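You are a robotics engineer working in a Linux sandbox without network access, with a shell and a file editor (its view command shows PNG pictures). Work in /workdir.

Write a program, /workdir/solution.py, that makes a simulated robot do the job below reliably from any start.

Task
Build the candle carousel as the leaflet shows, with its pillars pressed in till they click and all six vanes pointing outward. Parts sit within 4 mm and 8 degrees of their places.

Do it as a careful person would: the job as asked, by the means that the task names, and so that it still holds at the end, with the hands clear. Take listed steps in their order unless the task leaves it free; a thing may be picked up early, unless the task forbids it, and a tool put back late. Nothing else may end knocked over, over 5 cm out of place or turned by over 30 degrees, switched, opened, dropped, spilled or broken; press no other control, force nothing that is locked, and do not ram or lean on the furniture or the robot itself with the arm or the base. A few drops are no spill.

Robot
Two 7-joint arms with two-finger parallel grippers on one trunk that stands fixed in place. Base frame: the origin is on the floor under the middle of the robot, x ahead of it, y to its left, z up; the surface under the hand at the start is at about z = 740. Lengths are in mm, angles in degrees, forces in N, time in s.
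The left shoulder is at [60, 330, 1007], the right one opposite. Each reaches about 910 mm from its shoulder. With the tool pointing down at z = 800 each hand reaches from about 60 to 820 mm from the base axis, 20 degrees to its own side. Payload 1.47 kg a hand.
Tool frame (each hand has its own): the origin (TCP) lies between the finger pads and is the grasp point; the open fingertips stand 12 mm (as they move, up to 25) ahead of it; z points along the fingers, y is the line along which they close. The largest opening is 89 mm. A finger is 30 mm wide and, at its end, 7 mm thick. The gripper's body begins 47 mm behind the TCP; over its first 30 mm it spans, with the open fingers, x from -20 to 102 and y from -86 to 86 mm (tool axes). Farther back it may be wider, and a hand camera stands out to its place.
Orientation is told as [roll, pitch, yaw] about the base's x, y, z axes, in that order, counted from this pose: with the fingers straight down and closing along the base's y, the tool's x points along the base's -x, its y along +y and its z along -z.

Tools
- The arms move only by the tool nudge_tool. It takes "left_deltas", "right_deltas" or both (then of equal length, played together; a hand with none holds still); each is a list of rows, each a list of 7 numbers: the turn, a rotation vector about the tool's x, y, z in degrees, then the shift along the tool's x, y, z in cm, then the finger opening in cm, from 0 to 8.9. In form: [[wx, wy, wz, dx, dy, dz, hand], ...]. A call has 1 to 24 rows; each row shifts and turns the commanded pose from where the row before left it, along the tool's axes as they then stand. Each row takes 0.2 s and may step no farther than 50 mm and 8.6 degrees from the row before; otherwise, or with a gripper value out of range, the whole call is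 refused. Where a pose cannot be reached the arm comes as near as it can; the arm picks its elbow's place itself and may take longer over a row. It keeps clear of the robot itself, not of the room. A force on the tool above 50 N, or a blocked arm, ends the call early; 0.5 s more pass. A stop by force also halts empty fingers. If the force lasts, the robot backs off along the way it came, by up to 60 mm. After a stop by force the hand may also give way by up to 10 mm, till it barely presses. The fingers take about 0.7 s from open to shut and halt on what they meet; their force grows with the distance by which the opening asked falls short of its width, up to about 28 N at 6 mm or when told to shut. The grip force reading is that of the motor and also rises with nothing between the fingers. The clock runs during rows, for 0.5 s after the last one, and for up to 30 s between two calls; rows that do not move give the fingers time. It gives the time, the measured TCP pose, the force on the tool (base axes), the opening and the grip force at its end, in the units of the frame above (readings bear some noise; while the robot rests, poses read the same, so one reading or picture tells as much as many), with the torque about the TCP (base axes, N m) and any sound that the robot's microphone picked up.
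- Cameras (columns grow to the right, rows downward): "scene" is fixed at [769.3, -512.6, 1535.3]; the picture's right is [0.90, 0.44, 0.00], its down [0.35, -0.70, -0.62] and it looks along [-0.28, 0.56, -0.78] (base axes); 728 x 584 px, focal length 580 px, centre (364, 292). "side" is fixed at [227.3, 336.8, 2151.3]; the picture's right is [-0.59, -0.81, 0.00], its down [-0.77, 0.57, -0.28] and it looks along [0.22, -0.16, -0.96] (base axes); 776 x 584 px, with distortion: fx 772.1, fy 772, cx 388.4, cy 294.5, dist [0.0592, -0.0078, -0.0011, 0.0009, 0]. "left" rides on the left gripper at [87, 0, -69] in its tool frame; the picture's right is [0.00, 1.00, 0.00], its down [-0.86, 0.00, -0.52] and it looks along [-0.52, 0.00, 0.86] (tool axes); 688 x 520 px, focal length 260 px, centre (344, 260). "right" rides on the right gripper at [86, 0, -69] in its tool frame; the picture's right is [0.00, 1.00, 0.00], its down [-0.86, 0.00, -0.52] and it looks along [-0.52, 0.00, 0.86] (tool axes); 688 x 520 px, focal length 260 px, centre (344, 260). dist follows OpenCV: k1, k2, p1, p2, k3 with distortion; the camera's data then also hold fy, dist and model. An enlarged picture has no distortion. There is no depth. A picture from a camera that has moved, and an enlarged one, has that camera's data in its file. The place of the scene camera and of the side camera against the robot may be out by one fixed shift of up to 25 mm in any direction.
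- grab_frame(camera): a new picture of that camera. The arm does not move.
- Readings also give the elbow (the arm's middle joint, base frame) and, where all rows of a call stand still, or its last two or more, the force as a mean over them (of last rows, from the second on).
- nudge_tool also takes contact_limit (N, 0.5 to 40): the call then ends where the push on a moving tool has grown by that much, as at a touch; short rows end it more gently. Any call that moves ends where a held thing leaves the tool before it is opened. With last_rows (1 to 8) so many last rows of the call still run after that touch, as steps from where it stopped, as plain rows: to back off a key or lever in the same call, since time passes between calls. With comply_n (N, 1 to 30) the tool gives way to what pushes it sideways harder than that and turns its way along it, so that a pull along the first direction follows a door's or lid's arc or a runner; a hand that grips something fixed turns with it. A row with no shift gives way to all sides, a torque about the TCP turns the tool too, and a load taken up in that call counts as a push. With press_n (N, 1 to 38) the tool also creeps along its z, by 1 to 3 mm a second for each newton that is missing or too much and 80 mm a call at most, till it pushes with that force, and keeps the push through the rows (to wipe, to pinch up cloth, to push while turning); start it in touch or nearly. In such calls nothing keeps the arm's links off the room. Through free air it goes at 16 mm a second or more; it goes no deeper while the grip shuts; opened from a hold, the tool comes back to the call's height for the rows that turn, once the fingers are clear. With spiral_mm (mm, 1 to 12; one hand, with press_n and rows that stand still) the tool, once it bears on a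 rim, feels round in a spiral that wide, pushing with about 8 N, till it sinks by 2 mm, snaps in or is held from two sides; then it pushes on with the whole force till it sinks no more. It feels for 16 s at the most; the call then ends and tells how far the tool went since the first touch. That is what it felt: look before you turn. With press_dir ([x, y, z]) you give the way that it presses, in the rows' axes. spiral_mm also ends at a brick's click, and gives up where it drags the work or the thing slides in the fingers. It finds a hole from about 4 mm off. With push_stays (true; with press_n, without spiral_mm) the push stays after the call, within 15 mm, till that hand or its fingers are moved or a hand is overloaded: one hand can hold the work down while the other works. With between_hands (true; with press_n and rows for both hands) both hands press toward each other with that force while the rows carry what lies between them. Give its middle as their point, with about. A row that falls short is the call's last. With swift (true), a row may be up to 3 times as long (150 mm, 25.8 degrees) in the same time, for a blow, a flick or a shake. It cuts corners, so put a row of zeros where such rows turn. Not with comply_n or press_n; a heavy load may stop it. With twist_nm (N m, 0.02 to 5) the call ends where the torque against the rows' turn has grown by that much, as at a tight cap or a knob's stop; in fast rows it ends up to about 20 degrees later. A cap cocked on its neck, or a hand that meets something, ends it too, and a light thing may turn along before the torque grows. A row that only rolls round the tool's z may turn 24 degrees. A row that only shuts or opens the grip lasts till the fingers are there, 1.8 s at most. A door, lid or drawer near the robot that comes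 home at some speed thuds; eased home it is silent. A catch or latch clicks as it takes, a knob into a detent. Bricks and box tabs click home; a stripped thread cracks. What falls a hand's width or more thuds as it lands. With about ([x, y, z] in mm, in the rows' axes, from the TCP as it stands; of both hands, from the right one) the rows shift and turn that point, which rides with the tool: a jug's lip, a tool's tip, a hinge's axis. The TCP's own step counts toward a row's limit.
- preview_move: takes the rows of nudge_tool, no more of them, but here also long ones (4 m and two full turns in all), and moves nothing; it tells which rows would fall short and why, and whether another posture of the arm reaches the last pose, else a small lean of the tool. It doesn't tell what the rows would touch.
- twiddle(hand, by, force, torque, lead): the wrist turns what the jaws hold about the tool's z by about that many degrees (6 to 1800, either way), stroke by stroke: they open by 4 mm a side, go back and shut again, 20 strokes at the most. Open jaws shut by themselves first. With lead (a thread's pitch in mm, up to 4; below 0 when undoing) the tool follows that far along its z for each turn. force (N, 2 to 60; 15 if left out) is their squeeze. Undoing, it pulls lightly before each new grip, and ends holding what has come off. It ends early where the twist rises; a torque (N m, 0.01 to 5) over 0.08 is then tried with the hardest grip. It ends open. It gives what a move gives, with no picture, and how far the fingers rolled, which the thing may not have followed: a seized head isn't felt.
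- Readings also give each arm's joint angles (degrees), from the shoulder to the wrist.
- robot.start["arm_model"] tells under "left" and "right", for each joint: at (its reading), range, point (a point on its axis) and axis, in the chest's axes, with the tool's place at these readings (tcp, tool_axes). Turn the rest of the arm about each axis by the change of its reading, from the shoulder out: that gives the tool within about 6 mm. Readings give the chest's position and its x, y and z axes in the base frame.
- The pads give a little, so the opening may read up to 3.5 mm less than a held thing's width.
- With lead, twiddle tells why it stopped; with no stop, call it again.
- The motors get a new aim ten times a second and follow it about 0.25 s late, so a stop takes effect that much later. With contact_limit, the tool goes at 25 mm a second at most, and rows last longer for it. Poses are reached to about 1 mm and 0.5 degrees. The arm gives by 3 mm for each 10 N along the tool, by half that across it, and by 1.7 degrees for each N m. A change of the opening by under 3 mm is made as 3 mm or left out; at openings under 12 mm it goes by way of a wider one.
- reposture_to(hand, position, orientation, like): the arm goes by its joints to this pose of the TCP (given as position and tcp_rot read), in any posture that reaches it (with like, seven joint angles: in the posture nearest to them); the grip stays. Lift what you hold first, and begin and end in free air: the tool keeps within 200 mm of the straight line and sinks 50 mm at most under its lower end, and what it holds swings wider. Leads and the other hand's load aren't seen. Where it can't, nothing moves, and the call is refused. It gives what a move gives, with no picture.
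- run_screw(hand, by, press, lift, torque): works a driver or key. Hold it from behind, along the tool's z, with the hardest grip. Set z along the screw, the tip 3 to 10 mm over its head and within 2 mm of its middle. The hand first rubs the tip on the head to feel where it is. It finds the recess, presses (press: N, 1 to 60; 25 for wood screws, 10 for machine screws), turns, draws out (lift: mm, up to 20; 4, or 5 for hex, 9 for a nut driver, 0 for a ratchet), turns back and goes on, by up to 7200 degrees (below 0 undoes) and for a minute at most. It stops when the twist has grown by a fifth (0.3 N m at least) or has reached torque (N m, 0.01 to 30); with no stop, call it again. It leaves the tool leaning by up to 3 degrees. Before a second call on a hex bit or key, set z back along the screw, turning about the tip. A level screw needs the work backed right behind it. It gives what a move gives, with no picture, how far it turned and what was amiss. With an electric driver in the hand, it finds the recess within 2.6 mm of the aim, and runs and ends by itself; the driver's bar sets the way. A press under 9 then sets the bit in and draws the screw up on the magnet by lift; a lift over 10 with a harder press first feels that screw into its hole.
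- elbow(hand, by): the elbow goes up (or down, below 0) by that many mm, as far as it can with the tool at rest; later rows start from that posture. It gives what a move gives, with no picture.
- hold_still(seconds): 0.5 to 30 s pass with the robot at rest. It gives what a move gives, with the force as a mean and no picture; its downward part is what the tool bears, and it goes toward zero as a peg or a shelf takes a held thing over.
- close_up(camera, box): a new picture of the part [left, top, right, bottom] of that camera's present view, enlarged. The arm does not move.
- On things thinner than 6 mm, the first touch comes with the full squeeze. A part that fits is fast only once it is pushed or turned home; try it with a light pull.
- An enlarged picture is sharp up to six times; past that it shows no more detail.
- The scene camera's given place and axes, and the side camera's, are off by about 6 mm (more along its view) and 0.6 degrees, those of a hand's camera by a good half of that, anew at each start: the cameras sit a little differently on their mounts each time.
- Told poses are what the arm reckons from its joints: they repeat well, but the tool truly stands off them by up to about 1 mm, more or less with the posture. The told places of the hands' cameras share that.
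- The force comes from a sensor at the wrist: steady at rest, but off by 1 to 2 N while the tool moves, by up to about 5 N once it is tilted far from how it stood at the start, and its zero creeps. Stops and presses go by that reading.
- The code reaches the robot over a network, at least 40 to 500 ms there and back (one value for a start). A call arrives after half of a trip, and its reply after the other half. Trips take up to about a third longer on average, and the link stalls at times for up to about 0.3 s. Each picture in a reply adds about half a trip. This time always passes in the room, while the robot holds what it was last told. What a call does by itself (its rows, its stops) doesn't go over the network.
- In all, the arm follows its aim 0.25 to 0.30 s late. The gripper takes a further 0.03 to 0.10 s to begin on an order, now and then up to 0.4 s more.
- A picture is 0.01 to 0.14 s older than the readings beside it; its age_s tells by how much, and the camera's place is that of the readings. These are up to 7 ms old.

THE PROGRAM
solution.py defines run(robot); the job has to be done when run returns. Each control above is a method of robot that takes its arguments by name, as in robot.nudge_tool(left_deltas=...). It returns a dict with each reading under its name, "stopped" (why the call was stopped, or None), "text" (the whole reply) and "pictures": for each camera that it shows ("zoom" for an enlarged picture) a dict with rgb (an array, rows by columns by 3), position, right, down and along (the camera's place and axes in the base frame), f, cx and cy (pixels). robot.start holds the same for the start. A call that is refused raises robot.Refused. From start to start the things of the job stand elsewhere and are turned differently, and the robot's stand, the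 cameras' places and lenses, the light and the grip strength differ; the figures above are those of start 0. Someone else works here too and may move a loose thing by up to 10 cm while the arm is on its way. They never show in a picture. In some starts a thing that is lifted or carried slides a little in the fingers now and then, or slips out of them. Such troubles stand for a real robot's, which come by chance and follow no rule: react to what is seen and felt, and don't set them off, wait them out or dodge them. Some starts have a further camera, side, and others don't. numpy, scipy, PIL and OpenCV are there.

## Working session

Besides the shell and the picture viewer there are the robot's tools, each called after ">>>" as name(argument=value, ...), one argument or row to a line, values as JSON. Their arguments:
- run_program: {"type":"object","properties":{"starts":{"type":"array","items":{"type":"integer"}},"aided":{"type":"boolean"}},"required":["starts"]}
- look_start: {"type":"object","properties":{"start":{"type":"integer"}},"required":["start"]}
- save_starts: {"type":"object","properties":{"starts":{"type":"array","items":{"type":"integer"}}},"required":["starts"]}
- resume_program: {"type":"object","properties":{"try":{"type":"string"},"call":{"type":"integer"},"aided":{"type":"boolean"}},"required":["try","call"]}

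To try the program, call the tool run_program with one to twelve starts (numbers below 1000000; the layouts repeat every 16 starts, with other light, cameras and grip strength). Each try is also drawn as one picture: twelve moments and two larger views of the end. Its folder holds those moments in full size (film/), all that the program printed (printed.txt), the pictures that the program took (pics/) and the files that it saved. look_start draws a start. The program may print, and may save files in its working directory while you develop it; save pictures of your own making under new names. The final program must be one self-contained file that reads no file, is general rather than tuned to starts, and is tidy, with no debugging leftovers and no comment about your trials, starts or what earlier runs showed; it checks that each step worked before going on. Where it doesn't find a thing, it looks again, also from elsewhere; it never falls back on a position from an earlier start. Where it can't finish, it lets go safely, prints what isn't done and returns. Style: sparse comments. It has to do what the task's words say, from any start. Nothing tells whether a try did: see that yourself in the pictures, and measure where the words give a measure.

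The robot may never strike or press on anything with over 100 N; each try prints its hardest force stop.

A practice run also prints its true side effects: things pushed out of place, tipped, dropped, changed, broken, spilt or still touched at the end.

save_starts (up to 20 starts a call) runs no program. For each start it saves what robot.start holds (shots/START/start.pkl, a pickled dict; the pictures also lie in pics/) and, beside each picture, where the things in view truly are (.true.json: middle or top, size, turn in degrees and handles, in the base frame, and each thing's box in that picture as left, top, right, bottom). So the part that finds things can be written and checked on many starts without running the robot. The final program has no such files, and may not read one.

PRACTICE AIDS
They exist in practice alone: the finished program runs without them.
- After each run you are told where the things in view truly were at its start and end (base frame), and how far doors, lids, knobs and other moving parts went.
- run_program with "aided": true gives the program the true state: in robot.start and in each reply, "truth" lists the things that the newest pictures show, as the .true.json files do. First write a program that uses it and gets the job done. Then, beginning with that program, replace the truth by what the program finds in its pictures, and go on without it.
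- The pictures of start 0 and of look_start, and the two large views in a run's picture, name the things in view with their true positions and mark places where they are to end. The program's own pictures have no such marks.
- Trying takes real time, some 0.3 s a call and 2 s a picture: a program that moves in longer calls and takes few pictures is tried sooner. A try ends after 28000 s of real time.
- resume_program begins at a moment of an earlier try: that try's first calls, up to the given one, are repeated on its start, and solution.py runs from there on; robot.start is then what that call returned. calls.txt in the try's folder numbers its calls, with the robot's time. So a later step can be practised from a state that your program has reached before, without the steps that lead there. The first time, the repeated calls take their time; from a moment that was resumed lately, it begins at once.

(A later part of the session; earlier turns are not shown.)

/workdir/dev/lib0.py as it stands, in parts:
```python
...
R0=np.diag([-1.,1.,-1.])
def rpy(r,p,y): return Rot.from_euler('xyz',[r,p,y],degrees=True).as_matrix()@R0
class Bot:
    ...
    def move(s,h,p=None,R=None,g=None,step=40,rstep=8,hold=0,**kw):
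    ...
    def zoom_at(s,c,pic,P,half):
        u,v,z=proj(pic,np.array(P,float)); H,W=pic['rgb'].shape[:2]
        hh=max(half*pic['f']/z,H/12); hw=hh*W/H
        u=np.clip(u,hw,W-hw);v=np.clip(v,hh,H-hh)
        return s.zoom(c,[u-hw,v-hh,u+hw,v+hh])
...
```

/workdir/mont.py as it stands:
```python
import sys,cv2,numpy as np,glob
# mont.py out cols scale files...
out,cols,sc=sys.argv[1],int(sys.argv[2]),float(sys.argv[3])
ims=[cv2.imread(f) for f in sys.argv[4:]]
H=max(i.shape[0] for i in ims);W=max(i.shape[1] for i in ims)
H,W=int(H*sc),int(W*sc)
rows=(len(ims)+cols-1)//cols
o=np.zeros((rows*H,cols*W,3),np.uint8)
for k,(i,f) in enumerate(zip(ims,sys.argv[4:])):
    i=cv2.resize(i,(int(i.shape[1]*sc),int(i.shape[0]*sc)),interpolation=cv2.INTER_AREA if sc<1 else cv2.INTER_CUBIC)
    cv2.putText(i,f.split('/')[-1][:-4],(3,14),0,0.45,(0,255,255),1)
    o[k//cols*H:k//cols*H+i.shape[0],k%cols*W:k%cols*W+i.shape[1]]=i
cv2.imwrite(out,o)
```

>>> run_program(
  starts=[5],
)

```text
start 5: the program ran to its end; ended at 24 s after 37 calls; force stops 0; side effects: none; picture: runs/004_start5/film.png
truly, at the start (base frame, mm): carousel base middle [588.0, 35.0, 758.0], turned -104.0 degrees; green turntable middle [656.0, 277.0, 823.0], turned -84.0 degrees; red toadstool middle [410.0, 243.0, 750.0], turned -88.0 degrees; red toadstool middle [392.0, 389.0, 750.0], turned -96.0 degrees; red toadstool middle [417.0, 185.0, 763.0], turned 122.0 degrees; carousel top plate middle [621.0, 418.0, 777.0], turned -84.0 degrees; red fan hub middle [538.0, 274.0, 774.0], turned -84.0 degrees; fan vane middle [436.0, -218.0, 755.0], turned -38.0 degrees; fan vane middle [432.0, -361.0, 755.0], turned -61.0 degrees; fan vane middle [526.0, -196.0, 763.0],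 turned -88.0 degrees; fan vane middle [531.0, -311.0, 763.0], turned -88.0 degrees; fan vane middle [596.0, -194.0, 763.0], turned -88.0 degrees; fan vane middle [601.0, -308.0, 763.0], turned -88.0 degrees; thin red candle middle [502.0, 443.0, 779.0], turned -84.0 degrees; thin red candle middle [508.0, 385.0, 779.0], turned -84.0 degrees; thin red candle middle [457.0, 269.0, 779.0], turned -84.0 degrees
truly, at the end (base frame, mm): carousel base middle [588.0, 35.0, 758.0], turned -104.0 degrees; green turntable middle [656.0, 277.0, 823.0], turned -84.0 degrees; red toadstool middle [410.0, 243.0, 750.0], turned -88.0 degrees; red toadstool middle [392.0, 389.0, 750.0], turned -96.0 degrees; red toadstool middle [417.0, 185.0, 763.0], turned 122.0 degrees; carousel top plate middle [621.0, 418.0, 777.0], turned -84.0 degrees; red fan hub middle [538.0, 274.0, 774.0], turned -84.0 degrees; fan vane middle [436.0, -218.0, 755.0], turned -38.0 degrees; fan vane middle [432.0, -361.0, 755.0], turned -61.0 degrees; fan vane middle [526.0, -196.0, 763.0], turned -88.0 degrees; fan vane middle [531.0, -311.0, 763.0], turned -88.0 degrees; fan vane middle [596.0, -194.0, 763.0], turned -88.0 degrees; fan vane middle [601.0, -308.0, 763.0], turned -88.0 degrees; thin red candle middle [502.0, 443.0, 779.0], turned -84.0 degrees; thin red candle middle [508.0, 385.0, 779.0], turned -84.0 degrees; thin red candle middle [457.0, 269.0, 779.0], turned -84.0 degrees
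```

```bash
cd /workdir && ls runs/004_start5/pics/*.png | xargs -n1 basename | tr '\n' ' '; cat runs/004_start5/printed.txt; mkdir -p v/t; for i in 003 004 005 006 007; do python3 -c "
import cv2;cv2.imwrite('v/t/$i.png',cv2.imread('runs/004_start5/pics/${i}_zoom.png')[::-1,::-1])"; done; python3 mont.py v/a.png 2 1 v/t/00[3-7].png
```

```text
000_left.png 000_right.png 000_scene.png 000_side.png 003_zoom.png 004_zoom.png 005_zoom.png 006_zoom.png 007_zoom.png 011_left.png 012_zoom.png 013_zoom.png 014_zoom.png 019_left.png 020_zoom.png 021_zoom.png 022_zoom.png 023_zoom.png 026_left.png 027_zoom.png 028_zoom.png 029_zoom.png 031_right.png 032_zoom.png 033_zoom.png 034_zoom.png 035_zoom.png 038_right.png 039_zoom.png 040_zoom.png 041_zoom.png 
```

View /workdir/v/a.png

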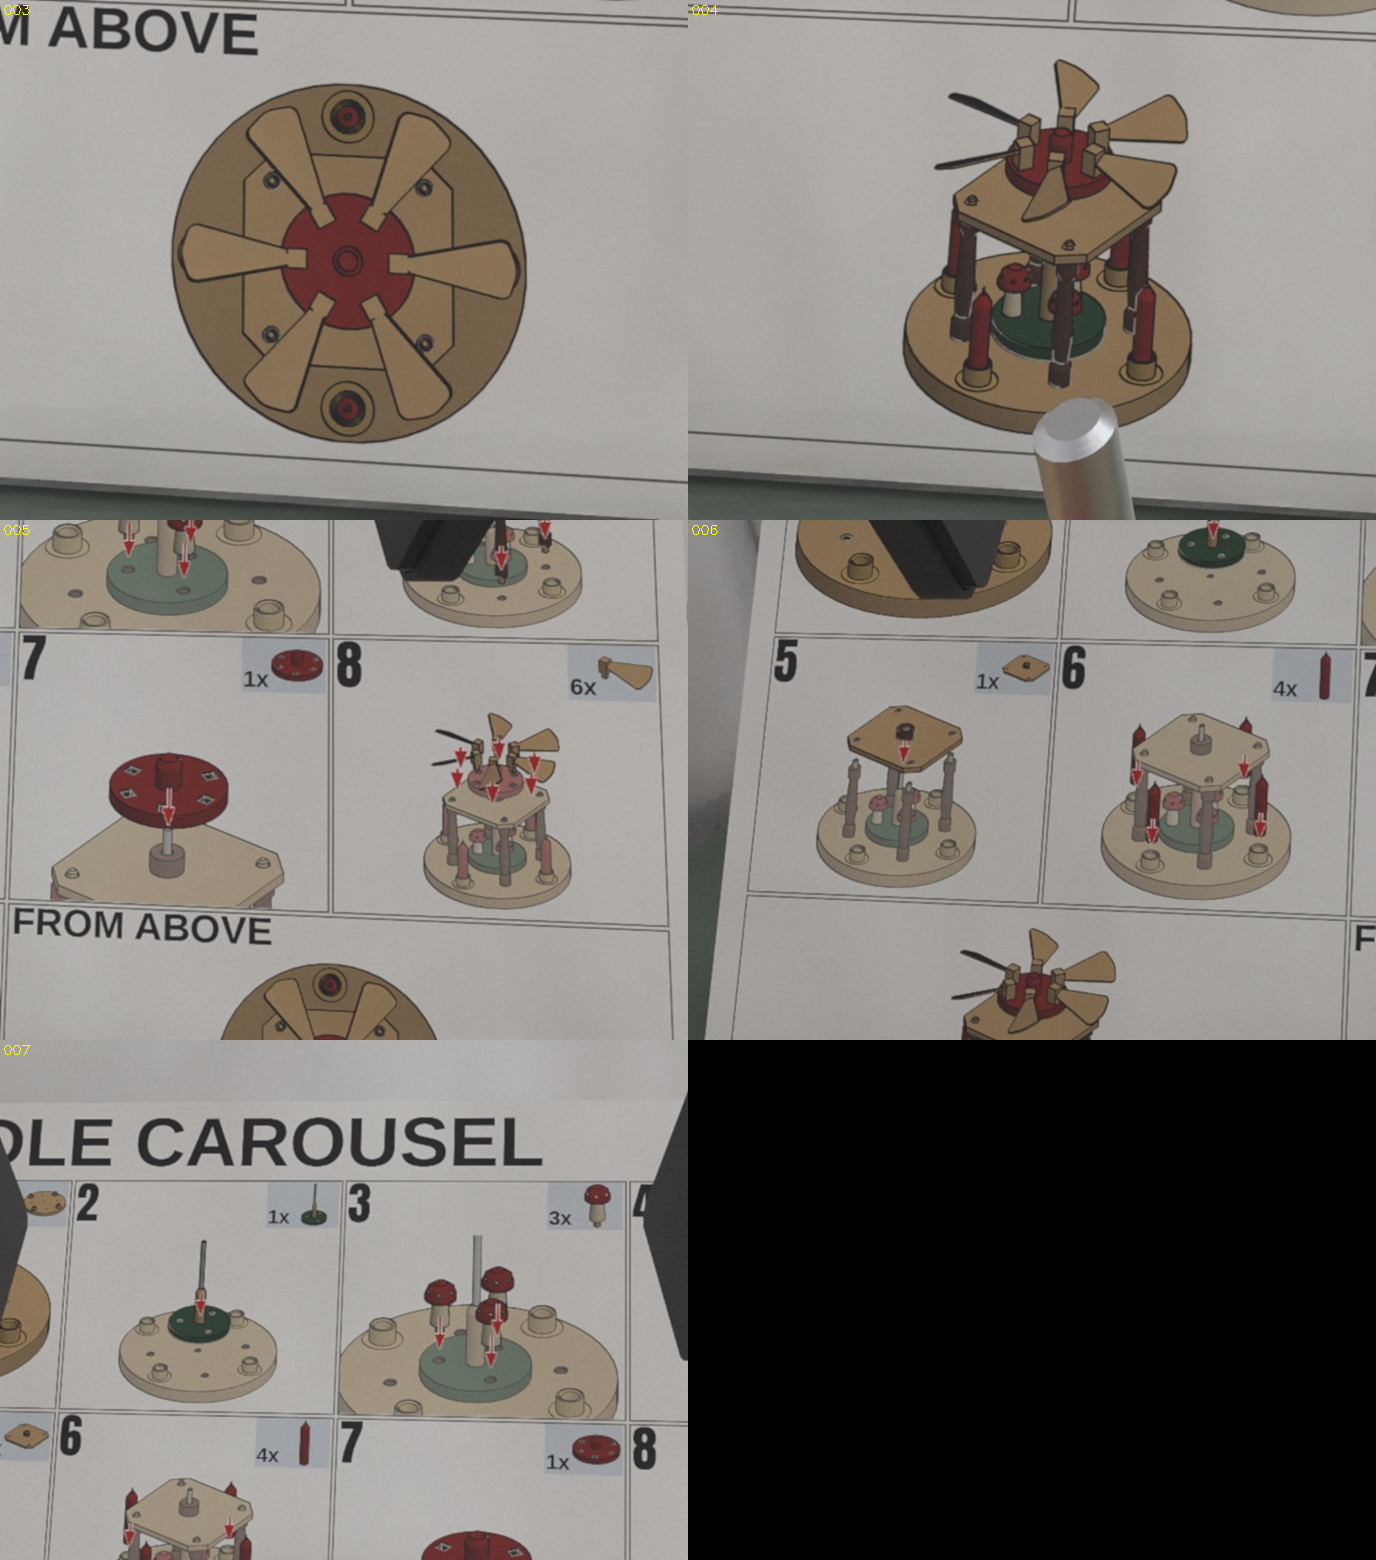

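```bash
cd /workdir && P=runs/004_start5/pics; python3 mont.py v/a.png 3 0.75 $P/01[234]_zoom.png $P/02[0-3]_zoom.png $P/02[78]_zoom.png; python3 mont.py v/b.png 3 0.75 $P/03[2-59]_zoom.png $P/04[01]_zoom.png $P/038_right.png $P/031_right.png
```

```text
(no output)
```

View /workdir/v/a.png

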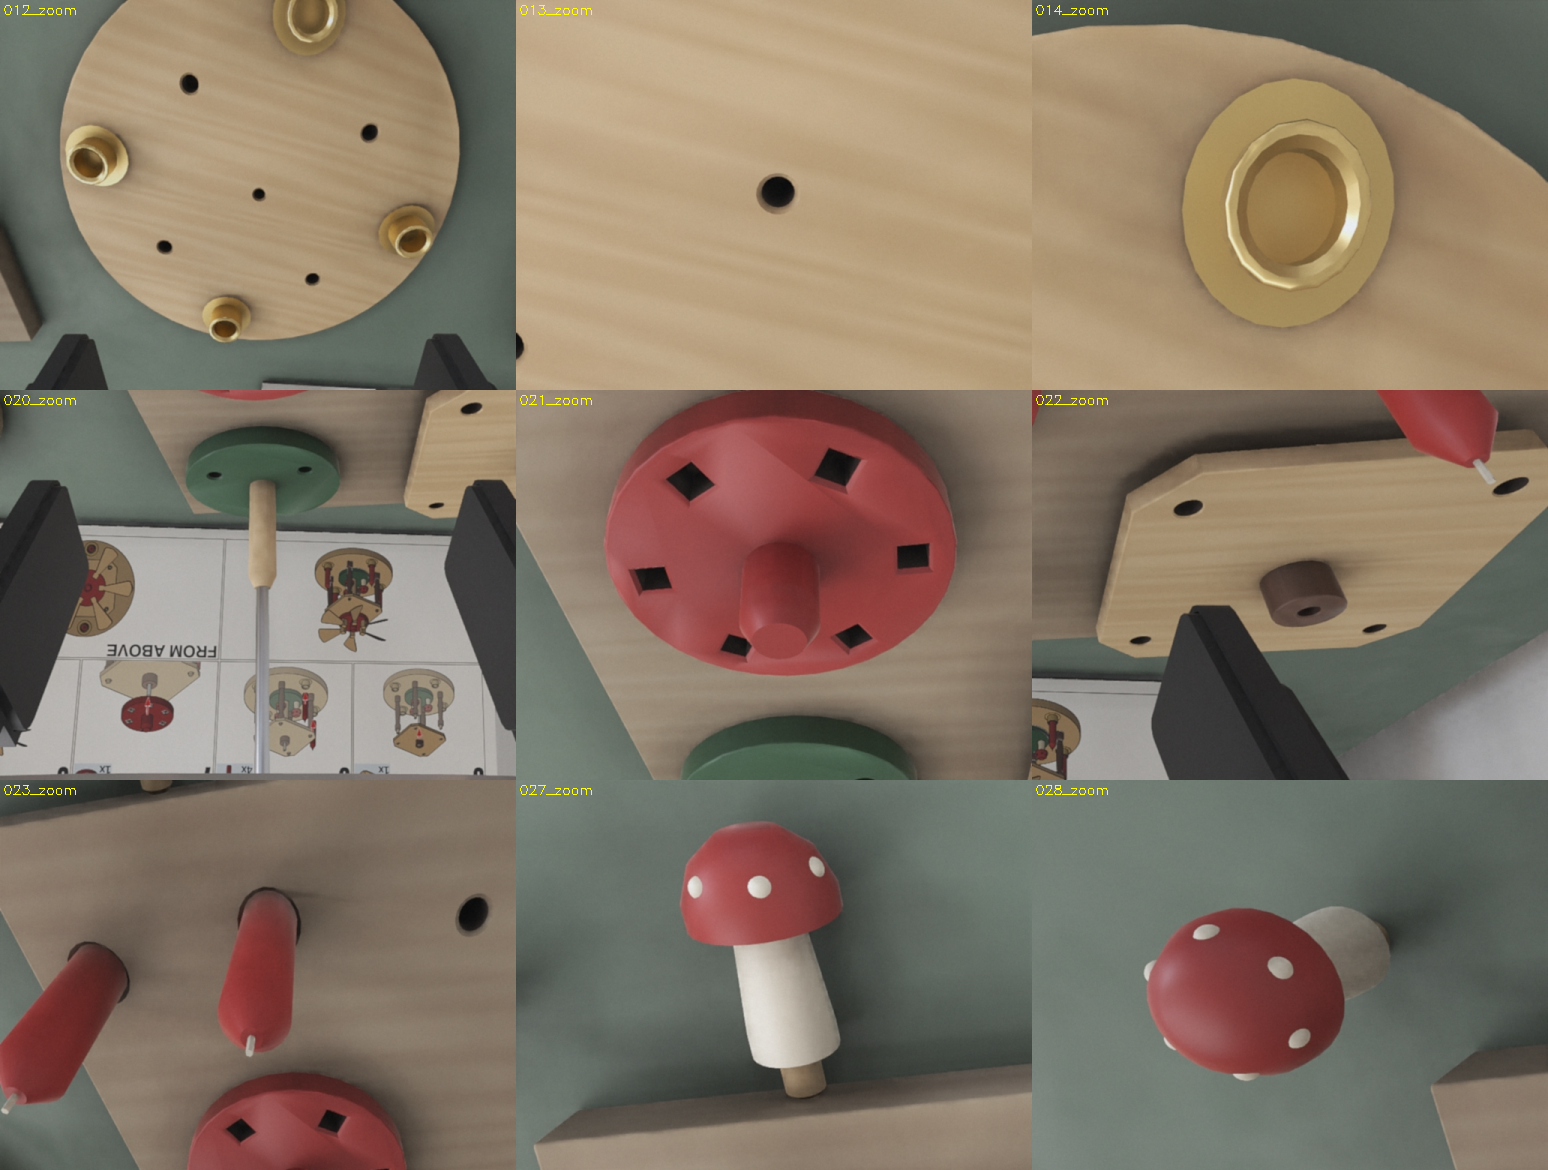

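View /workdir/v/b.png

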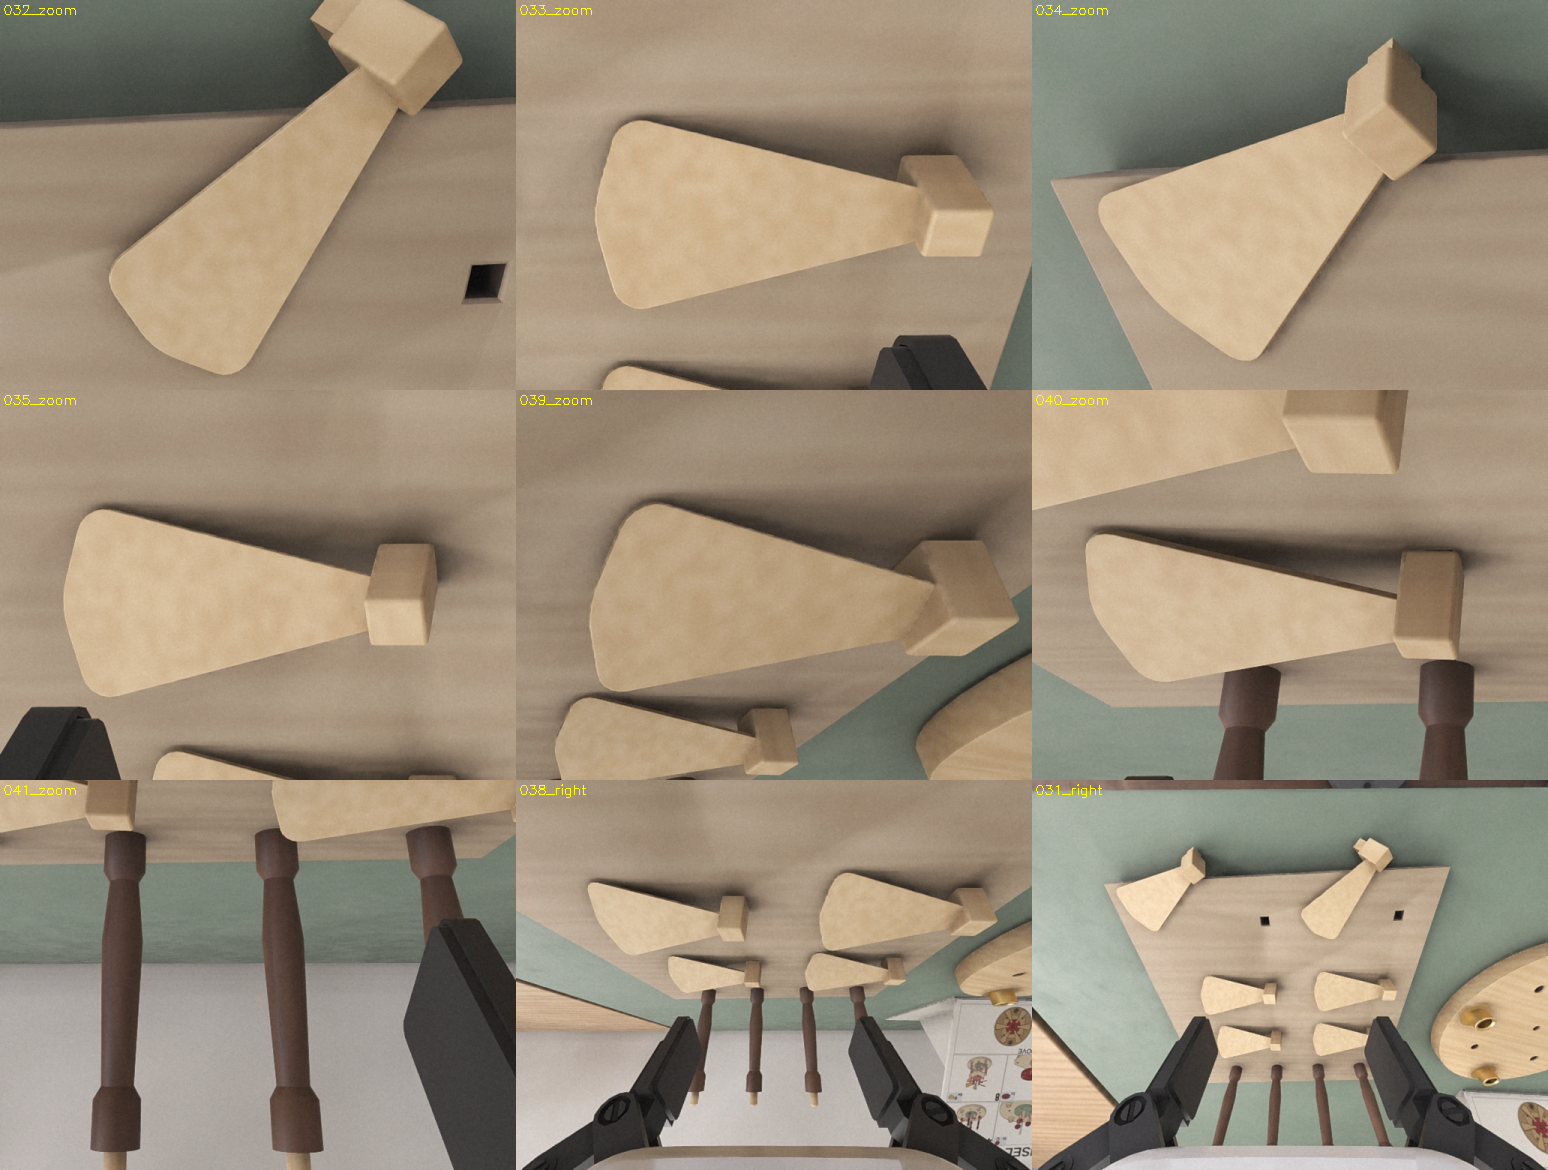

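```bash
cd /workdir && cat > dev/kin.py <<'E'
import numpy as np
def unit(v):
    v=np.asarray(v,float); return v/np.linalg.norm(v,axis=-1,keepdims=True)
def turn(axis,ang):
    x,y,z=axis
    K=np.array([[0,-z,y],[z,0,-x],[-y,x,0.]])
    ang=np.asarray(ang,float)[...,None,None]
    return np.eye(3)+np.sin(ang)*K+(1-np.cos(ang))*(K@K)
def angle_about(axis,a,b):
    return np.arctan2(np.cross(a,b)@axis,np.sum(a*b,-1)-(a@axis)*(b@axis))
def two_turns(w1,w2,a,b,sign):
    """Angles with turn(w1) @ turn(w2) @ a = b."""
    c=w1@w2
    al=(c*(a@w2)-b@w1)/(c*c-1); be=(c*(b@w1)-a@w2)/(c*c-1)
    n=np.cross(w1,w2)
    g2=(np.sum(a*a,-1)-al**2-be**2-2*al*be*c)/(n@n)
    m=al[...,None]*w1+be[...,None]*w2+sign*np.sqrt(np.maximum(g2,0))[...,None]*n
    return angle_about(w1,m,b),angle_about(w2,a,m),g2>=0
class Kin:
    def __init__(s,model,chest,axes):
        C=np.array(axes,float).T
        s.at=np.radians(model['at']); s.lo,s.hi=np.radians(model['range']).T
        s.pt=np.array(model['point'])@C.T+chest; s.ax=unit(np.array(model['axis'])@C.T)
        u,_,vt=np.linalg.svd(C@np.array(model['tool_axes']).T)
        s.R=u@vt; s.p=C@np.array(model['tcp'])+chest
    def fk(s,q):
        q=np.asarray(q); R=np.eye(3); t=np.zeros(3); pts=[]
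        for i in range(7):
            pts.append(R@s.pt[i]+t)
            Ri=turn(s.ax[i],q[...,i]-s.at[i])
            t=t+(R@(s.pt[i]-Ri@s.pt[i])[...,None])[...,0]; R=R@Ri
        return R@s.R,R@s.p+t,pts
    def ik(s,R,p,q7,wrist=1,shoulder=1):
        mv=lambda M,v:(M@v[...,None])[...,0]
        S,E,W=s.pt[0],s.pt[3],s.pt[5]
        G=R@s.R.T; T7=turn(s.ax[6],s.at[6]-q7)
        G6=G@T7
        w=p+mv(G,s.pt[6]-s.p)+G6@(W-s.pt[6])
        d=np.linalg.norm(w-S,axis=-1)
        a,b=np.linalg.norm(S-E),np.linalg.norm(W-E)
        c=(a*a+b*b-d*d)/(2*a*b)
        now=angle_about(s.ax[3],S-E,W-E)
        t4=np.sign(now)*np.arccos(np.clip(c,-1,1))-now
        T4=turn(s.ax[3],t4)
        u=(S-E)@T4+E-W
        v=mv(np.swapaxes(G6,-1,-2),S-w)
        t5,t6,ok=two_turns(s.ax[4],s.ax[5],v,u,wrist)
        G3=G6@np.swapaxes(T4@turn(s.ax[4],t5)@turn(s.ax[5],t6),-1,-2)
        t1,t2,_=two_turns(s.ax[0],s.ax[1],np.broadcast_to(s.ax[2],v.shape),G3@s.ax[2],shoulder)
        G2=turn(s.ax[0],t1)@turn(s.ax[1],t2)
        t3=angle_about(s.ax[2],np.broadcast_to(s.ax[1],v.shape),mv(np.swapaxes(G2,-1,-2),G3@s.ax[1]))
        q=np.stack([t1,t2,t3,t4,t5,t6,q7-s.at[6]+0*t1],-1)+s.at
        mid=(s.lo+s.hi)/2
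        q=(q-mid+np.pi)%(2*np.pi)-np.pi+mid
        return q,ok&(np.abs(c)<1),a+b-d,G3@(E-S)+S
E
python3 - <<'E'
import sys;sys.path.insert(0,'dev')
import pickle,numpy as np
from kin import *
from lib0 import rpy
np.set_printoptions(suppress=True,precision=1,linewidth=160)
for st in (0,5):
  s=pickle.load(open(f'shots/{st}/start.pkl','rb'))
  for h in('left','right'):
    k=Kin(s['arm_model'][h],np.array(s['chest position']),s['chest axes'])
    R,p,_=k.fk(k.at)
    for w in(1,-1):
        for sh in(1,-1):
            q,ok,sl,e=k.ik(R,p,k.at[6],w,sh)
            R2,p2,_=k.fk(q)
            print(st,h,w,sh,np.degrees(q),ok,sl.round(),e,p2-p)
for st in range(16):
  s=pickle.load(open(f'shots/{st}/start.pkl','rb'))
  print(st,list(s['pictures']),s['left_position'],s['left_joint angles'],s['right_position'],s['right_joint angles'],s['pictures']['left']['f'],s['pictures']['right']['f'],s['pictures']['left']['rgb'].shape)
E
```

```text
0 left 1 1 [  71.4  -27.   -47.5  121.4  -20.    78.3 -148.6] True 223.0 [  64.3  438.2 1284. ] [0. 0. 0.]
0 left 1 -1 [-108.6   27.   132.5  121.4  -20.    78.3 -148.6] True 223.0 [  64.3  438.2 1284. ] [ 0.1 -0.   0. ]
0 left -1 1 [-167.2 -113.8    3.   121.4 -160.   188.  -148.6] True 223.0 [342.8 268.8 936.6] [0. 0. 0.]
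0 left -1 -1 [  12.8  113.8 -177.   121.4 -160.   188.  -148.6] True 223.0 [342.8 268.8 936.6] [ 0. -0.  0.]
0 right 1 1 [-155.  -107.9    0.9  111.4 -166.9  183.6 -142.2] True 183.0 [ 328.  -206.1  966.9] [ 0. -0.  0.]
0 right 1 -1 [  25.   107.9 -179.1  111.4 -166.9  183.6 -142.2] True 183.0 [ 328.  -206.1  966.9] [0.  0.  0.1]
0 right -1 1 [  83.4  -17.2  -49.2  111.4  -13.1   80.3 -142.2] True 183.0 [  93.7 -388.  1296.9] [-0.  0. -0.]
0 right -1 -1 [ -96.6   17.2  130.8  111.4  -13.1   80.3 -142.2] True 183.0 [  93.7 -388.  1296.9] [0.1 0.1 0. ]
5 left 1 1 [  49.8  -15.6  -11.3  114.7   -3.    80.7 -140.6] True 196.0 [  48.5  359.1 1303. ] [ 0. -0.  0.]
5 left 1 -1 [-130.2   15.6  168.7  114.7   -3.    80.7 -140.6] True 196.0 [  48.5  359.1 1303. ] [ 0.  -0.1  0. ]
5 left -1 1 [-143.4 -106.5    0.5  114.7 -177.   188.2 -140.6] True 196.0 [297.4 154.  973.9] [ 0.  0. -0.]
5 left -1 -1 [  36.6  106.5 -179.5  114.7 -177.   188.2 -140.6] True 196.0 [297.4 154.  973.9] [0.  0.  0.1]
5 right 1 1 [-172.  -113.5    5.8  120.2 -141.8  188.5 -136.4] True 218.0 [ 347.4 -295.   938.1] [-0.  0. -0.]
5 right 1 -1 [   8.   113.5 -174.2  120.2 -141.8  188.5 -136.4] True 218.0 [ 347.4 -295.   938.1] [ 0. -0. -0.]
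5 right -1 1 [  90.7  -47.   -57.9  120.2  -38.2   89.7 -136.4] True 218.0 [ 106.8 -524.9 1227.1] [-0.  0. -0.]
5 right -1 -1 [ -89.3   47.   122.1  120.2  -38.2   89.7 -136.4] True 218.0 [ 106.8 -524.9 1227.1] [-0.  0.  0.]
0 ['scene', 'right', 'left', 'side'] [442.0, 239.2, 1039.6] [71.4, -27.0, -47.5, 121.4, -20.0, 78.3, -148.6] [440.9, -140.3, 1066.8] [83.4, -17.2, -49.2, 111.4, -13.1, 80.3, -142.2] 259.7 259.7 (520, 688, 3)
1 ['scene', 'right', 'left', 'side'] [469.4, 255.7, 983.2] [87.0, -31.6, -65.3, 124.2, -30.0, 72.6, -144.8] [440.9, -140.3, 1025.3] [83.4, -17.2, -50.6, 118.0, -13.7, 73.4, -142.1] 259.7 259.7 (520, 688, 3)
2 ['scene', 'right', 'left', 'side'] [452.4, 96.4, 1049.5] [27.5, -4.4, 3.1, 108.3, 0.2, 76.2, -149.4] [433.3, -278.1, 1021.0] [89.4, -51.1, -57.5, 124.5, -41.1, 89.3, -134.8] 259.7 259.7 (520, 688, 3)
3 ['scene', 'right', 'left', 'side'] [448.0, 116.1, 1010.7] [31.7, -6.5, -2.7, 116.8, -0.3, 69.6, -150.9] [417.8, -198.9, 1011.2] [80.2, -31.2, -49.5, 127.3, -24.0, 75.5, -138.5] 259.7 259.7 (520, 688, 3)
4 ['scene', 'right', 'left', 'side'] [488.4, 81.9, 1075.2] [16.7, 3.3, 13.9, 95.4, -0.8, 81.4, -149.3] [420.4, -328.8, 1013.3] [-59.2, -36.5, 47.0, 130.2, 26.5, 78.0, 155.6] 259.7 259.7 (520, 688, 3)
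5 ['scene', 'right', 'left', 'side'] [380.4, 91.1, 1077.0] [49.8, -15.6, -11.2, 114.7, -3.0, 80.7, -140.6] [442.7, -270.8, 1038.8] [90.7, -47.0, -57.9, 120.2, -38.2, 89.7, -136.4] 259.7 259.7 (520, 688, 3)
6 ['scene', 'right', 'left', 'side'] [462.3, 25.6, 1001.9] [24.6, 5.6, 13.1, 104.7, -1.4, 69.8, -141.8] [368.4, -280.2, 1075.8] [71.4, -48.0, -39.4, 126.6, -28.4, 93.6, -139.4] 259.7 259.7 (520, 688, 3)
7 ['scene', 'right', 'left', 'side'] [417.4, 199.0, 1066.3] [38.1, -19.8, -14.9, 119.7, -5.2, 79.5, -155.1] [422.4, -189.6, 1015.5] [81.1, -29.0, -49.8, 125.5, -22.5, 75.3, -138.9] 259.7 259.7 (520, 688, 3)
8 ['scene', 'right', 'left', 'side'] [496.3, 197.6, 989.4] [106.9, -28.5, -77.8, 115.5, -29.1, 73.3, -140.2] [454.7, -222.4, 996.5] [90.6, -33.5, -62.6, 123.7, -30.4, 75.4, -139.2] 259.7 259.7 (520, 688, 3)
9 ['scene', 'right', 'left', 'side'] [359.1, 156.6, 1088.8] [61.5, -28.4, -23.5, 121.1, -11.1, 85.4, -138.6] [610.6, -238.9, 993.8] [-32.2, 23.4, 51.0, 91.4, -18.7, 74.2, -158.3] 259.7 259.7 (520, 688, 3)
10 ['scene', 'right', 'left', 'side'] [440.1, 143.7, 1036.0] [40.3, -11.1, -12.9, 117.1, -2.6, 73.7, -151.7] [419.4, -333.8, 1043.6] [61.7, -38.3, -46.5, 125.6, -27.0, 83.7, -154.9] 259.7 259.7 (520, 688, 3)
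11 ['scene', 'right', 'left', 'side'] [423.8, 185.5, 1049.8] [39.0, -17.6, -14.9, 120.5, -4.6, 76.6, -154.1] [432.0, -164.8, 1015.6] [82.8, -23.1, -50.7, 122.5, -18.5, 73.4, -140.2] 259.7 259.7 (520, 688, 3)
12 ['scene', 'right', 'left', 'side'] [420.7, 193.3, 1074.0] [38.3, -18.8, -14.6, 117.7, -4.7, 80.5, -154.7] [417.4, -199.9, 1029.8] [80.0, -31.5, -48.2, 124.7, -23.4, 78.5, -138.7] 259.7 259.7 (520, 688, 3)
13 ['scene', 'right', 'left', 'side'] [407.8, 218.2, 1075.2] [37.0, -22.9, -15.4, 120.8, -5.9, 81.4, -156.4] [441.1, -140.8, 994.8] [69.0, -12.3, -39.5, 122.3, -8.5, 67.6, -146.4] 259.7 259.7 (520, 688, 3)
14 ['scene', 'right', 'left', 'side'] [465.1, 229.2, 997.9] [38.2, -12.1, -22.4, 123.6, -4.9, 67.6, -161.9] [452.9, -97.0, 1002.2] [30.4, -3.7, 0.3, 115.3, 0.0, 68.3, -149.3] 259.7 259.7 (520, 688, 3)
15 ['scene', 'right', 'left', 'side'] [374.8, 271.7, 1091.7] [52.2, -36.3, -28.8, 123.8, -16.5, 89.1, -151.3] [374.3, -114.6, 1088.8] [60.7, -20.4, -21.4, 115.8, -7.4, 83.4, -138.6] 259.7 259.7 (520, 688, 3)
```

```bash
cd /workdir && cat >> dev/lib0.py <<'E'
import pickle
class Log:
    def __init__(s,robot): s.r=robot; s.start=robot.start; s.Refused=robot.Refused; s.log=[('start',{},s.strip(robot.start))]
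    def strip(s,r):
        o={k:v for k,v in r.items() if k!='pictures'}
        o['pictures']={c:{a:b for a,b in p.items() if a!='rgb'} for c,p in r.get('pictures',{}).items()}
        return o
    def __getattr__(s,n):
        f=getattr(s.r,n)
        def g(**kw):
            r=f(**kw); s.log.append((n,kw,s.strip(r))); return r
        return g
    def save(s): pickle.dump(s.log,open('log.pkl','wb'))
def to_rpy(R): return [float(a) for a in Rot.from_matrix(R@R0).as_euler('xyz',degrees=True)]
def best_q(b,h,R,p):
    k=b.kin[h]; now=np.radians(b.last[h+'_joint angles']); best=(1e9,None)
    q7=np.radians(np.arange(-170,171,2.5))
    for w in (1,-1):
        for sh in (1,-1):
            q,ok,sl,e=k.ik(R,np.array(p,float),q7,w,sh)
            m=np.minimum(q-k.lo,k.hi-q).min(-1)
            side=1 if h=='left' else -1
            c=0.3*np.abs(q-now).sum(-1)+np.maximum(0,0.3-m)*10+np.maximum(0,1250-e[:,2])/60+np.maximum(0,250-side*e[:,1])/100+np.where(ok&(m>0.03),0,1e9)
            i=c.argmin()
            if c[i]<best[0]: best=(c[i],q[i])
    return best[1]
def go(b,h,p,R):
    q=best_q(b,h,R,p)
    if q is None: print('unreachable',h,p); return None
    t=b.last['clock']
    try: b.last=b.r.reposture_to(hand=h,position=[float(x) for x in p],orientation=to_rpy(R),like=[float(x) for x in np.degrees(q)])
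    except b.r.Refused as e:
        print('refused',h,p,e); return None
    b.p[h]=np.array(p,float); b.R[h]=R
    print(h,'dt %.1f'%(b.last['clock']-t),np.degrees(q).round(),b.last[h+'_joint angles'],(b.last[h+'_position']-b.p[h]).round(1),b.last['stopped'])
    return b.last
def mkbot(robot):
    L=Log(robot); b=Bot(L)
    b.kin={h:Kin(robot.start['arm_model'][h],np.array(robot.start['chest position']),robot.start['chest axes']) for h in('left','right')} if 'arm_model' in robot.start else None
    return b
CAM=np.array([87,0,-69.]); LOOK=np.array([-0.5169,0,0.8561])
def view_pose(P,dist,yaw,off):
    """camera looks at P from dist, view direction off degrees from straight down, toward azimuth yaw"""
    R=rpy(0,-(off-31.1),yaw)
    return np.array(P)-R@LOOK*dist-R@CAM,R
E
cat > dev/e2.py <<'E'
def run(robot):
    b=mkbot(robot)
    try: main(b)
    finally: b.r.save()
def main(b):
    C=np.array([465,62,758.]); yaw=np.radians(-93)
    holes=[C]+[C+66*np.array([np.cos(a),np.sin(a),0]) for a in yaw+np.pi/4+np.arange(4)*np.pi/2]
    go(b,'right',[350,-400,1050],rpy(0,0,-30))
    for h,sg in(('left',1),('right',-1)):
        for (d,y,o) in ((300,0,10),(200,0,30),(300,60,15),(220,100,25),(300,150,10),(210,190,5),(300,240,15),(220,290,25),(380,20,0)):
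            p,R=view_pose(C,d,sg*y,o)
            if go(b,h,p,R) is None: continue
            b.last=b.r.hold_still(seconds=0.5)
            pic=b.pic(h); b.zoom_at(h,pic,C,80)
        if h=='left': go(b,'left',[350,400,1050],rpy(0,0,30))
    go(b,'right',[350,-400,1050],rpy(0,0,-30))
    P=np.array([520,120,960.])
    for yl in (20,110):
        go(b,'left',P,rpy(0,0,yl))
        if yl==20:
            p,R=view_pose(P+[0,0,30],330,110,88); go(b,'right',p,R)
        for g in (89,40,20,12,0):
            b.move('left',g=g,hold=5)
            print(g,b.last['left_grip_width'],b.last['left_grip_force'])
            pic=b.pic('right')
            if g in(89,12): b.zoom_at('right',pic,P+[0,0,80],140)
            b.zoom_at('right',pic,P+[0,0,10],50)
            if yl==20: b.pic('left')
E
cat dev/kin.py dev/lib0.py dev/e2.py > solution.py
```

```text
(no output)
```

>>> run_program(
  starts=[2],
)

```text
start 2: the program ran to its end; ended at 106 s after 117 calls; force stops 0; side effects: none; picture: runs/005_start2/film.png
truly, at the start (base frame, mm): carousel base middle [465.0, 62.0, 758.0], turned -93.0 degrees; green turntable middle [512.0, 287.0, 823.0], turned -92.0 degrees; red toadstool middle [390.0, 520.0, 763.0], turned 79.0 degrees; red toadstool middle [322.0, 418.0, 772.0], turned -92.0 degrees; red toadstool middle [274.0, 272.0, 763.0], turned 6.0 degrees; carousel top plate middle [498.0, 431.0, 777.0], turned -92.0 degrees; red fan hub middle [404.0, 239.0, 774.0], turned 179.0 degrees; fan vane middle [314.0, -178.0, 755.0], turned -23.0 degrees; fan vane middle [328.0, -302.0, 755.0], turned -15.0 degrees; fan vane middle [398.0, -156.0, 763.0], turned -84.0 degrees; fan vane middle [409.0, -270.0, 763.0], turned -84.0 degrees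; fan vane middle [468.0, -149.0, 763.0], turned -84.0 degrees; fan vane middle [436.0, -378.0, 752.0], turned 160.0 degrees; thin red candle middle [384.0, 474.0, 779.0], turned -92.0 degrees; thin red candle middle [382.0, 416.0, 779.0], turned -92.0 degrees; thin red candle middle [314.0, 309.0, 779.0], turned -92.0 degrees
truly, at the end (base frame, mm): carousel base middle [465.0, 62.0, 758.0], turned -93.0 degrees; green turntable middle [512.0, 287.0, 823.0], turned -92.0 degrees; red toadstool middle [390.0, 520.0, 763.0], turned 79.0 degrees; red toadstool middle [322.0, 418.0, 772.0], turned -92.0 degrees; red toadstool middle [274.0, 272.0, 763.0], turned 6.0 degrees; carousel top plate middle [498.0, 431.0, 777.0], turned -92.0 degrees; red fan hub middle [404.0, 239.0, 774.0], turned 179.0 degrees; fan vane middle [314.0, -178.0, 755.0], turned -23.0 degrees; fan vane middle [328.0, -302.0, 755.0], turned -15.0 degrees; fan vane middle [398.0, -156.0, 763.0], turned -84.0 degrees; fan vane middle [409.0, -270.0, 763.0], turned -84.0 degrees; fan vane middle [468.0, -149.0, 763.0], turned -84.0 degrees; fan vane middle [436.0, -378.0, 752.0], turned 160.0 degrees; thin red candle middle [384.0, 474.0, 779.0], turned -92.0 degrees; thin red candle middle [382.0, 416.0, 779.0], turned -92.0 degrees; thin red candle middle [314.0, 309.0, 779.0], turned -92.0 degrees
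.2  0.5] None
left dt 2.0 [ 25.   8.   8. 123.   5.  44. -50.] [29.1, 8.4, 4.1, 123.2, 5.5, 44.4, -50.6] [ 0.5 -0.1 -0.2] None
left dt 2.2 [ 30. -10.   4. 137.  -1.  32.   5.] [28.7, -10.0, 5.2, 136.9, -1.0, 31.9, 4.7] [ 0.1 -0.3  0.6] None
left dt 2.7 [-21.   1.  62. 140. -44.  30.  88.] [-0.8, 0.5, 41.7, 139.6, -43.7, 30.3, 87.2] [-0.4  0.  -0.3] None
left dt 1.8 [ -0.   7.  40. 113. -22.  67. 110.] [0.6, 6.7, 39.8, 112.7, -21.9, 66.9, 110.0] [-0.2  0.2  0.3] None
left dt 1.8 [  2.  12.  34. 118. -12.  57. 152.] [1.9, 12.3, 33.8, 118.3, -12.5, 57.1, 152.8] [ 0.2 -0.   0.2] None
left dt 6.5 [  -2.   30.   32.   71.    8.  103. -130.] [-2.8, 29.8, 33.3, 71.8, 7.6, 103.0, -129.7] [ 0.2 -0.1  0. ] None
left dt 2.5 [  -1.  -36.   -9.  135.   -6.   81. -158.] [1.0, -36.6, -10.7, 135.0, -6.4, 81.1, -156.5] [-0.6 -0.2  0.1] None
right dt 2.4 [  26.   36.   19.   70.    3.   92. -138.] [25.0, 36.4, 20.2, 69.1, 2.6, 92.2, -137.2] [ 0.3  0.2 -0.3] None
right dt 1.8 [  24.   25.   24.  105.  -11.   54. -128.] [23.7, 24.9, 24.0, 104.3, -11.3, 54.2, -127.6] [-0.1  0.   0.5] None
right dt 1.9 [ 17.  18.  26.  99.   9.  61. -82.] [18.2, 18.1, 24.5, 99.4, 9.6, 61.0, -82.6] [ 0.1 -0.1 -0. ] None
right dt 2.0 [ 20.  24.  27. 105.  -9.  49. -30.] [20.8, 23.8, 25.9, 104.6, -8.9, 49.4, -30.1] [-0.2 -0.2 -0.1] None
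right dt 2.1 [ 23.   5.  23. 120. -13.  36.  25.] [27.1, 5.1, 18.7, 119.9, -12.2, 35.4, 24.3] [-0.1 -0.8  0.1] None
right dt 2.5 [ 28.  18.  27. 118. -48.  44.  98.] [30.1, 17.1, 24.3, 118.3, -46.7, 43.1, 97.1] [-0.3 -0.  -0.3] None
right dt 1.7 [ 29.  24.  25.  90. -25.  77. 120.] [29.0, 23.5, 24.4, 89.8, -25.1, 76.4, 119.8] [ 0.  -0.7  0.3] None
right dt 1.8 [ 40.  25.   5.  98.  -5.  63. 157.] [40.3, 24.6, 4.9, 98.2, -5.2, 63.0, 157.4] [-0.4  0.1 -0.5] None
right dt 6.4 [  17.   46.   29.   45.    7.  108. -118.] [16.8, 47.3, 31.6, 43.8, 4.8, 108.9, -116.5] [0.2 0.3 0.4] None
right dt 2.9 [  14.  -39.  -20.  135.  -13.   82. -150.] [14.0, -38.5, -20.0, 134.6, -12.3, 82.5, -150.2] [ 0.  -0.2 -0.1] None
left dt 2.5 [  20.    7.    5.  109.   -1.   63. -135.] [16.9, 7.2, 7.8, 109.6, -1.0, 63.3, -134.9] [ 0.5  1.3 -0.1] None
right dt 5.0 [ 17.  30. -19.  79.  61.  98.  62.] [15.8, 30.1, -16.7, 79.5, 60.5, 96.8, 63.0] [-0.3  0.3  0. ] None
89 88.8 0.0
40 39.9 0.0
20 20.1 0.1
12 12.0 0.1
0 0.0 23.3
left dt 2.9 [ 20.   7.   5. 109.  -1.  63. -45.] [20.9, 7.3, 3.8, 109.4, -0.5, 63.4, -44.9] [ 0.2 -0.1 -0.4] None
89 88.8 0.1
40 39.6 0.1
20 19.5 0.1
12 11.7 0.0
0 0.0 22.4
```

```bash
cd /workdir; P=runs/005_start2/pics; ls runs/005_start2; ls $P/*.png | xargs -n1 basename | tr '\n' ' '; head -3 runs/005_start2/printed.txt; tail -3 runs/005_start2/calls.txt; cat $P/005_zoom.json
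```

```text
calls.txt
film
film.png
log.pkl
pics
printed.txt
solution.py
000_left.png 000_right.png 000_scene.png 000_side.png 004_left.png 005_zoom.png 009_left.png 010_zoom.png 013_left.png 014_zoom.png 018_left.png 019_zoom.png 022_left.png 023_zoom.png 027_left.png 028_zoom.png 031_left.png 032_zoom.png 036_left.png 037_zoom.png 041_left.png 042_zoom.png 047_right.png 048_zoom.png 051_right.png 052_zoom.png 056_right.png 057_zoom.png 060_right.png 061_zoom.png 065_right.png 066_zoom.png 069_right.png 070_zoom.png 074_right.png 075_zoom.png 078_right.png 079_zoom.png 083_right.png 084_zoom.png 091_right.png 092_zoom.png 093_zoom.png 094_left.png 096_right.png 097_zoom.png 098_left.png 101_right.png 102_zoom.png 103_left.png 105_right.png 106_zoom.png 107_zoom.png 108_left.png 110_right.png 111_zoom.png 112_left.png 117_right.png 118_zoom.png 119_zoom.png 121_right.png 122_zoom.png 124_right.png 125_zoom.png 128_right.png 129_zoom.png 130_zoom.png 132_right.png 133_zoom.png right dt 2.0 [  32.  -44.  -32.  134.  -22.   86. -140.] [32.0, -44.1, -31.5, 133.8, -21.4, 86.1, -140.5] [ 0.1 -0.3  0.3] None
left dt 1.3 [  23.   19.    6.   92.    8.   87. -152.] [22.5, 19.5, 7.1, 92.2, 7.8, 87.1, -152.4] [-0.4 -0.1 -1. ] None
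left dt 1.8 [  26.    9.    8.  124.   -1.   48. -145.] [26.6, 9.4, 7.8, 124.1, -1.0, 47.4, -145.0] [-0.1  0.4 -0.4] None
115 105.9 s nudge_tool
116 106.0 s grab_frame
117 106.1 s close_up
{"position": [413.6, 63.2, 1054.4], "right": [0.0027, 1.0, -0.0009], "down": [0.9847, -0.0026, 0.1744], "along": [0.1744, -0.0014, -0.9847], "f": 976.4, "cx": 345.9, "cy": 263.8, "age_s": 0.113}
```

```bash
cd /workdir && P=runs/005_start2/pics; python3 mont.py v/a.png 3 0.75 $P/092_zoom.png $P/106_zoom.png $P/107_zoom.png $P/118_zoom.png $P/129_zoom.png $P/130_zoom.png $P/105_right.png $P/128_right.png $P/108_left.png
```

```text
(no output)
```

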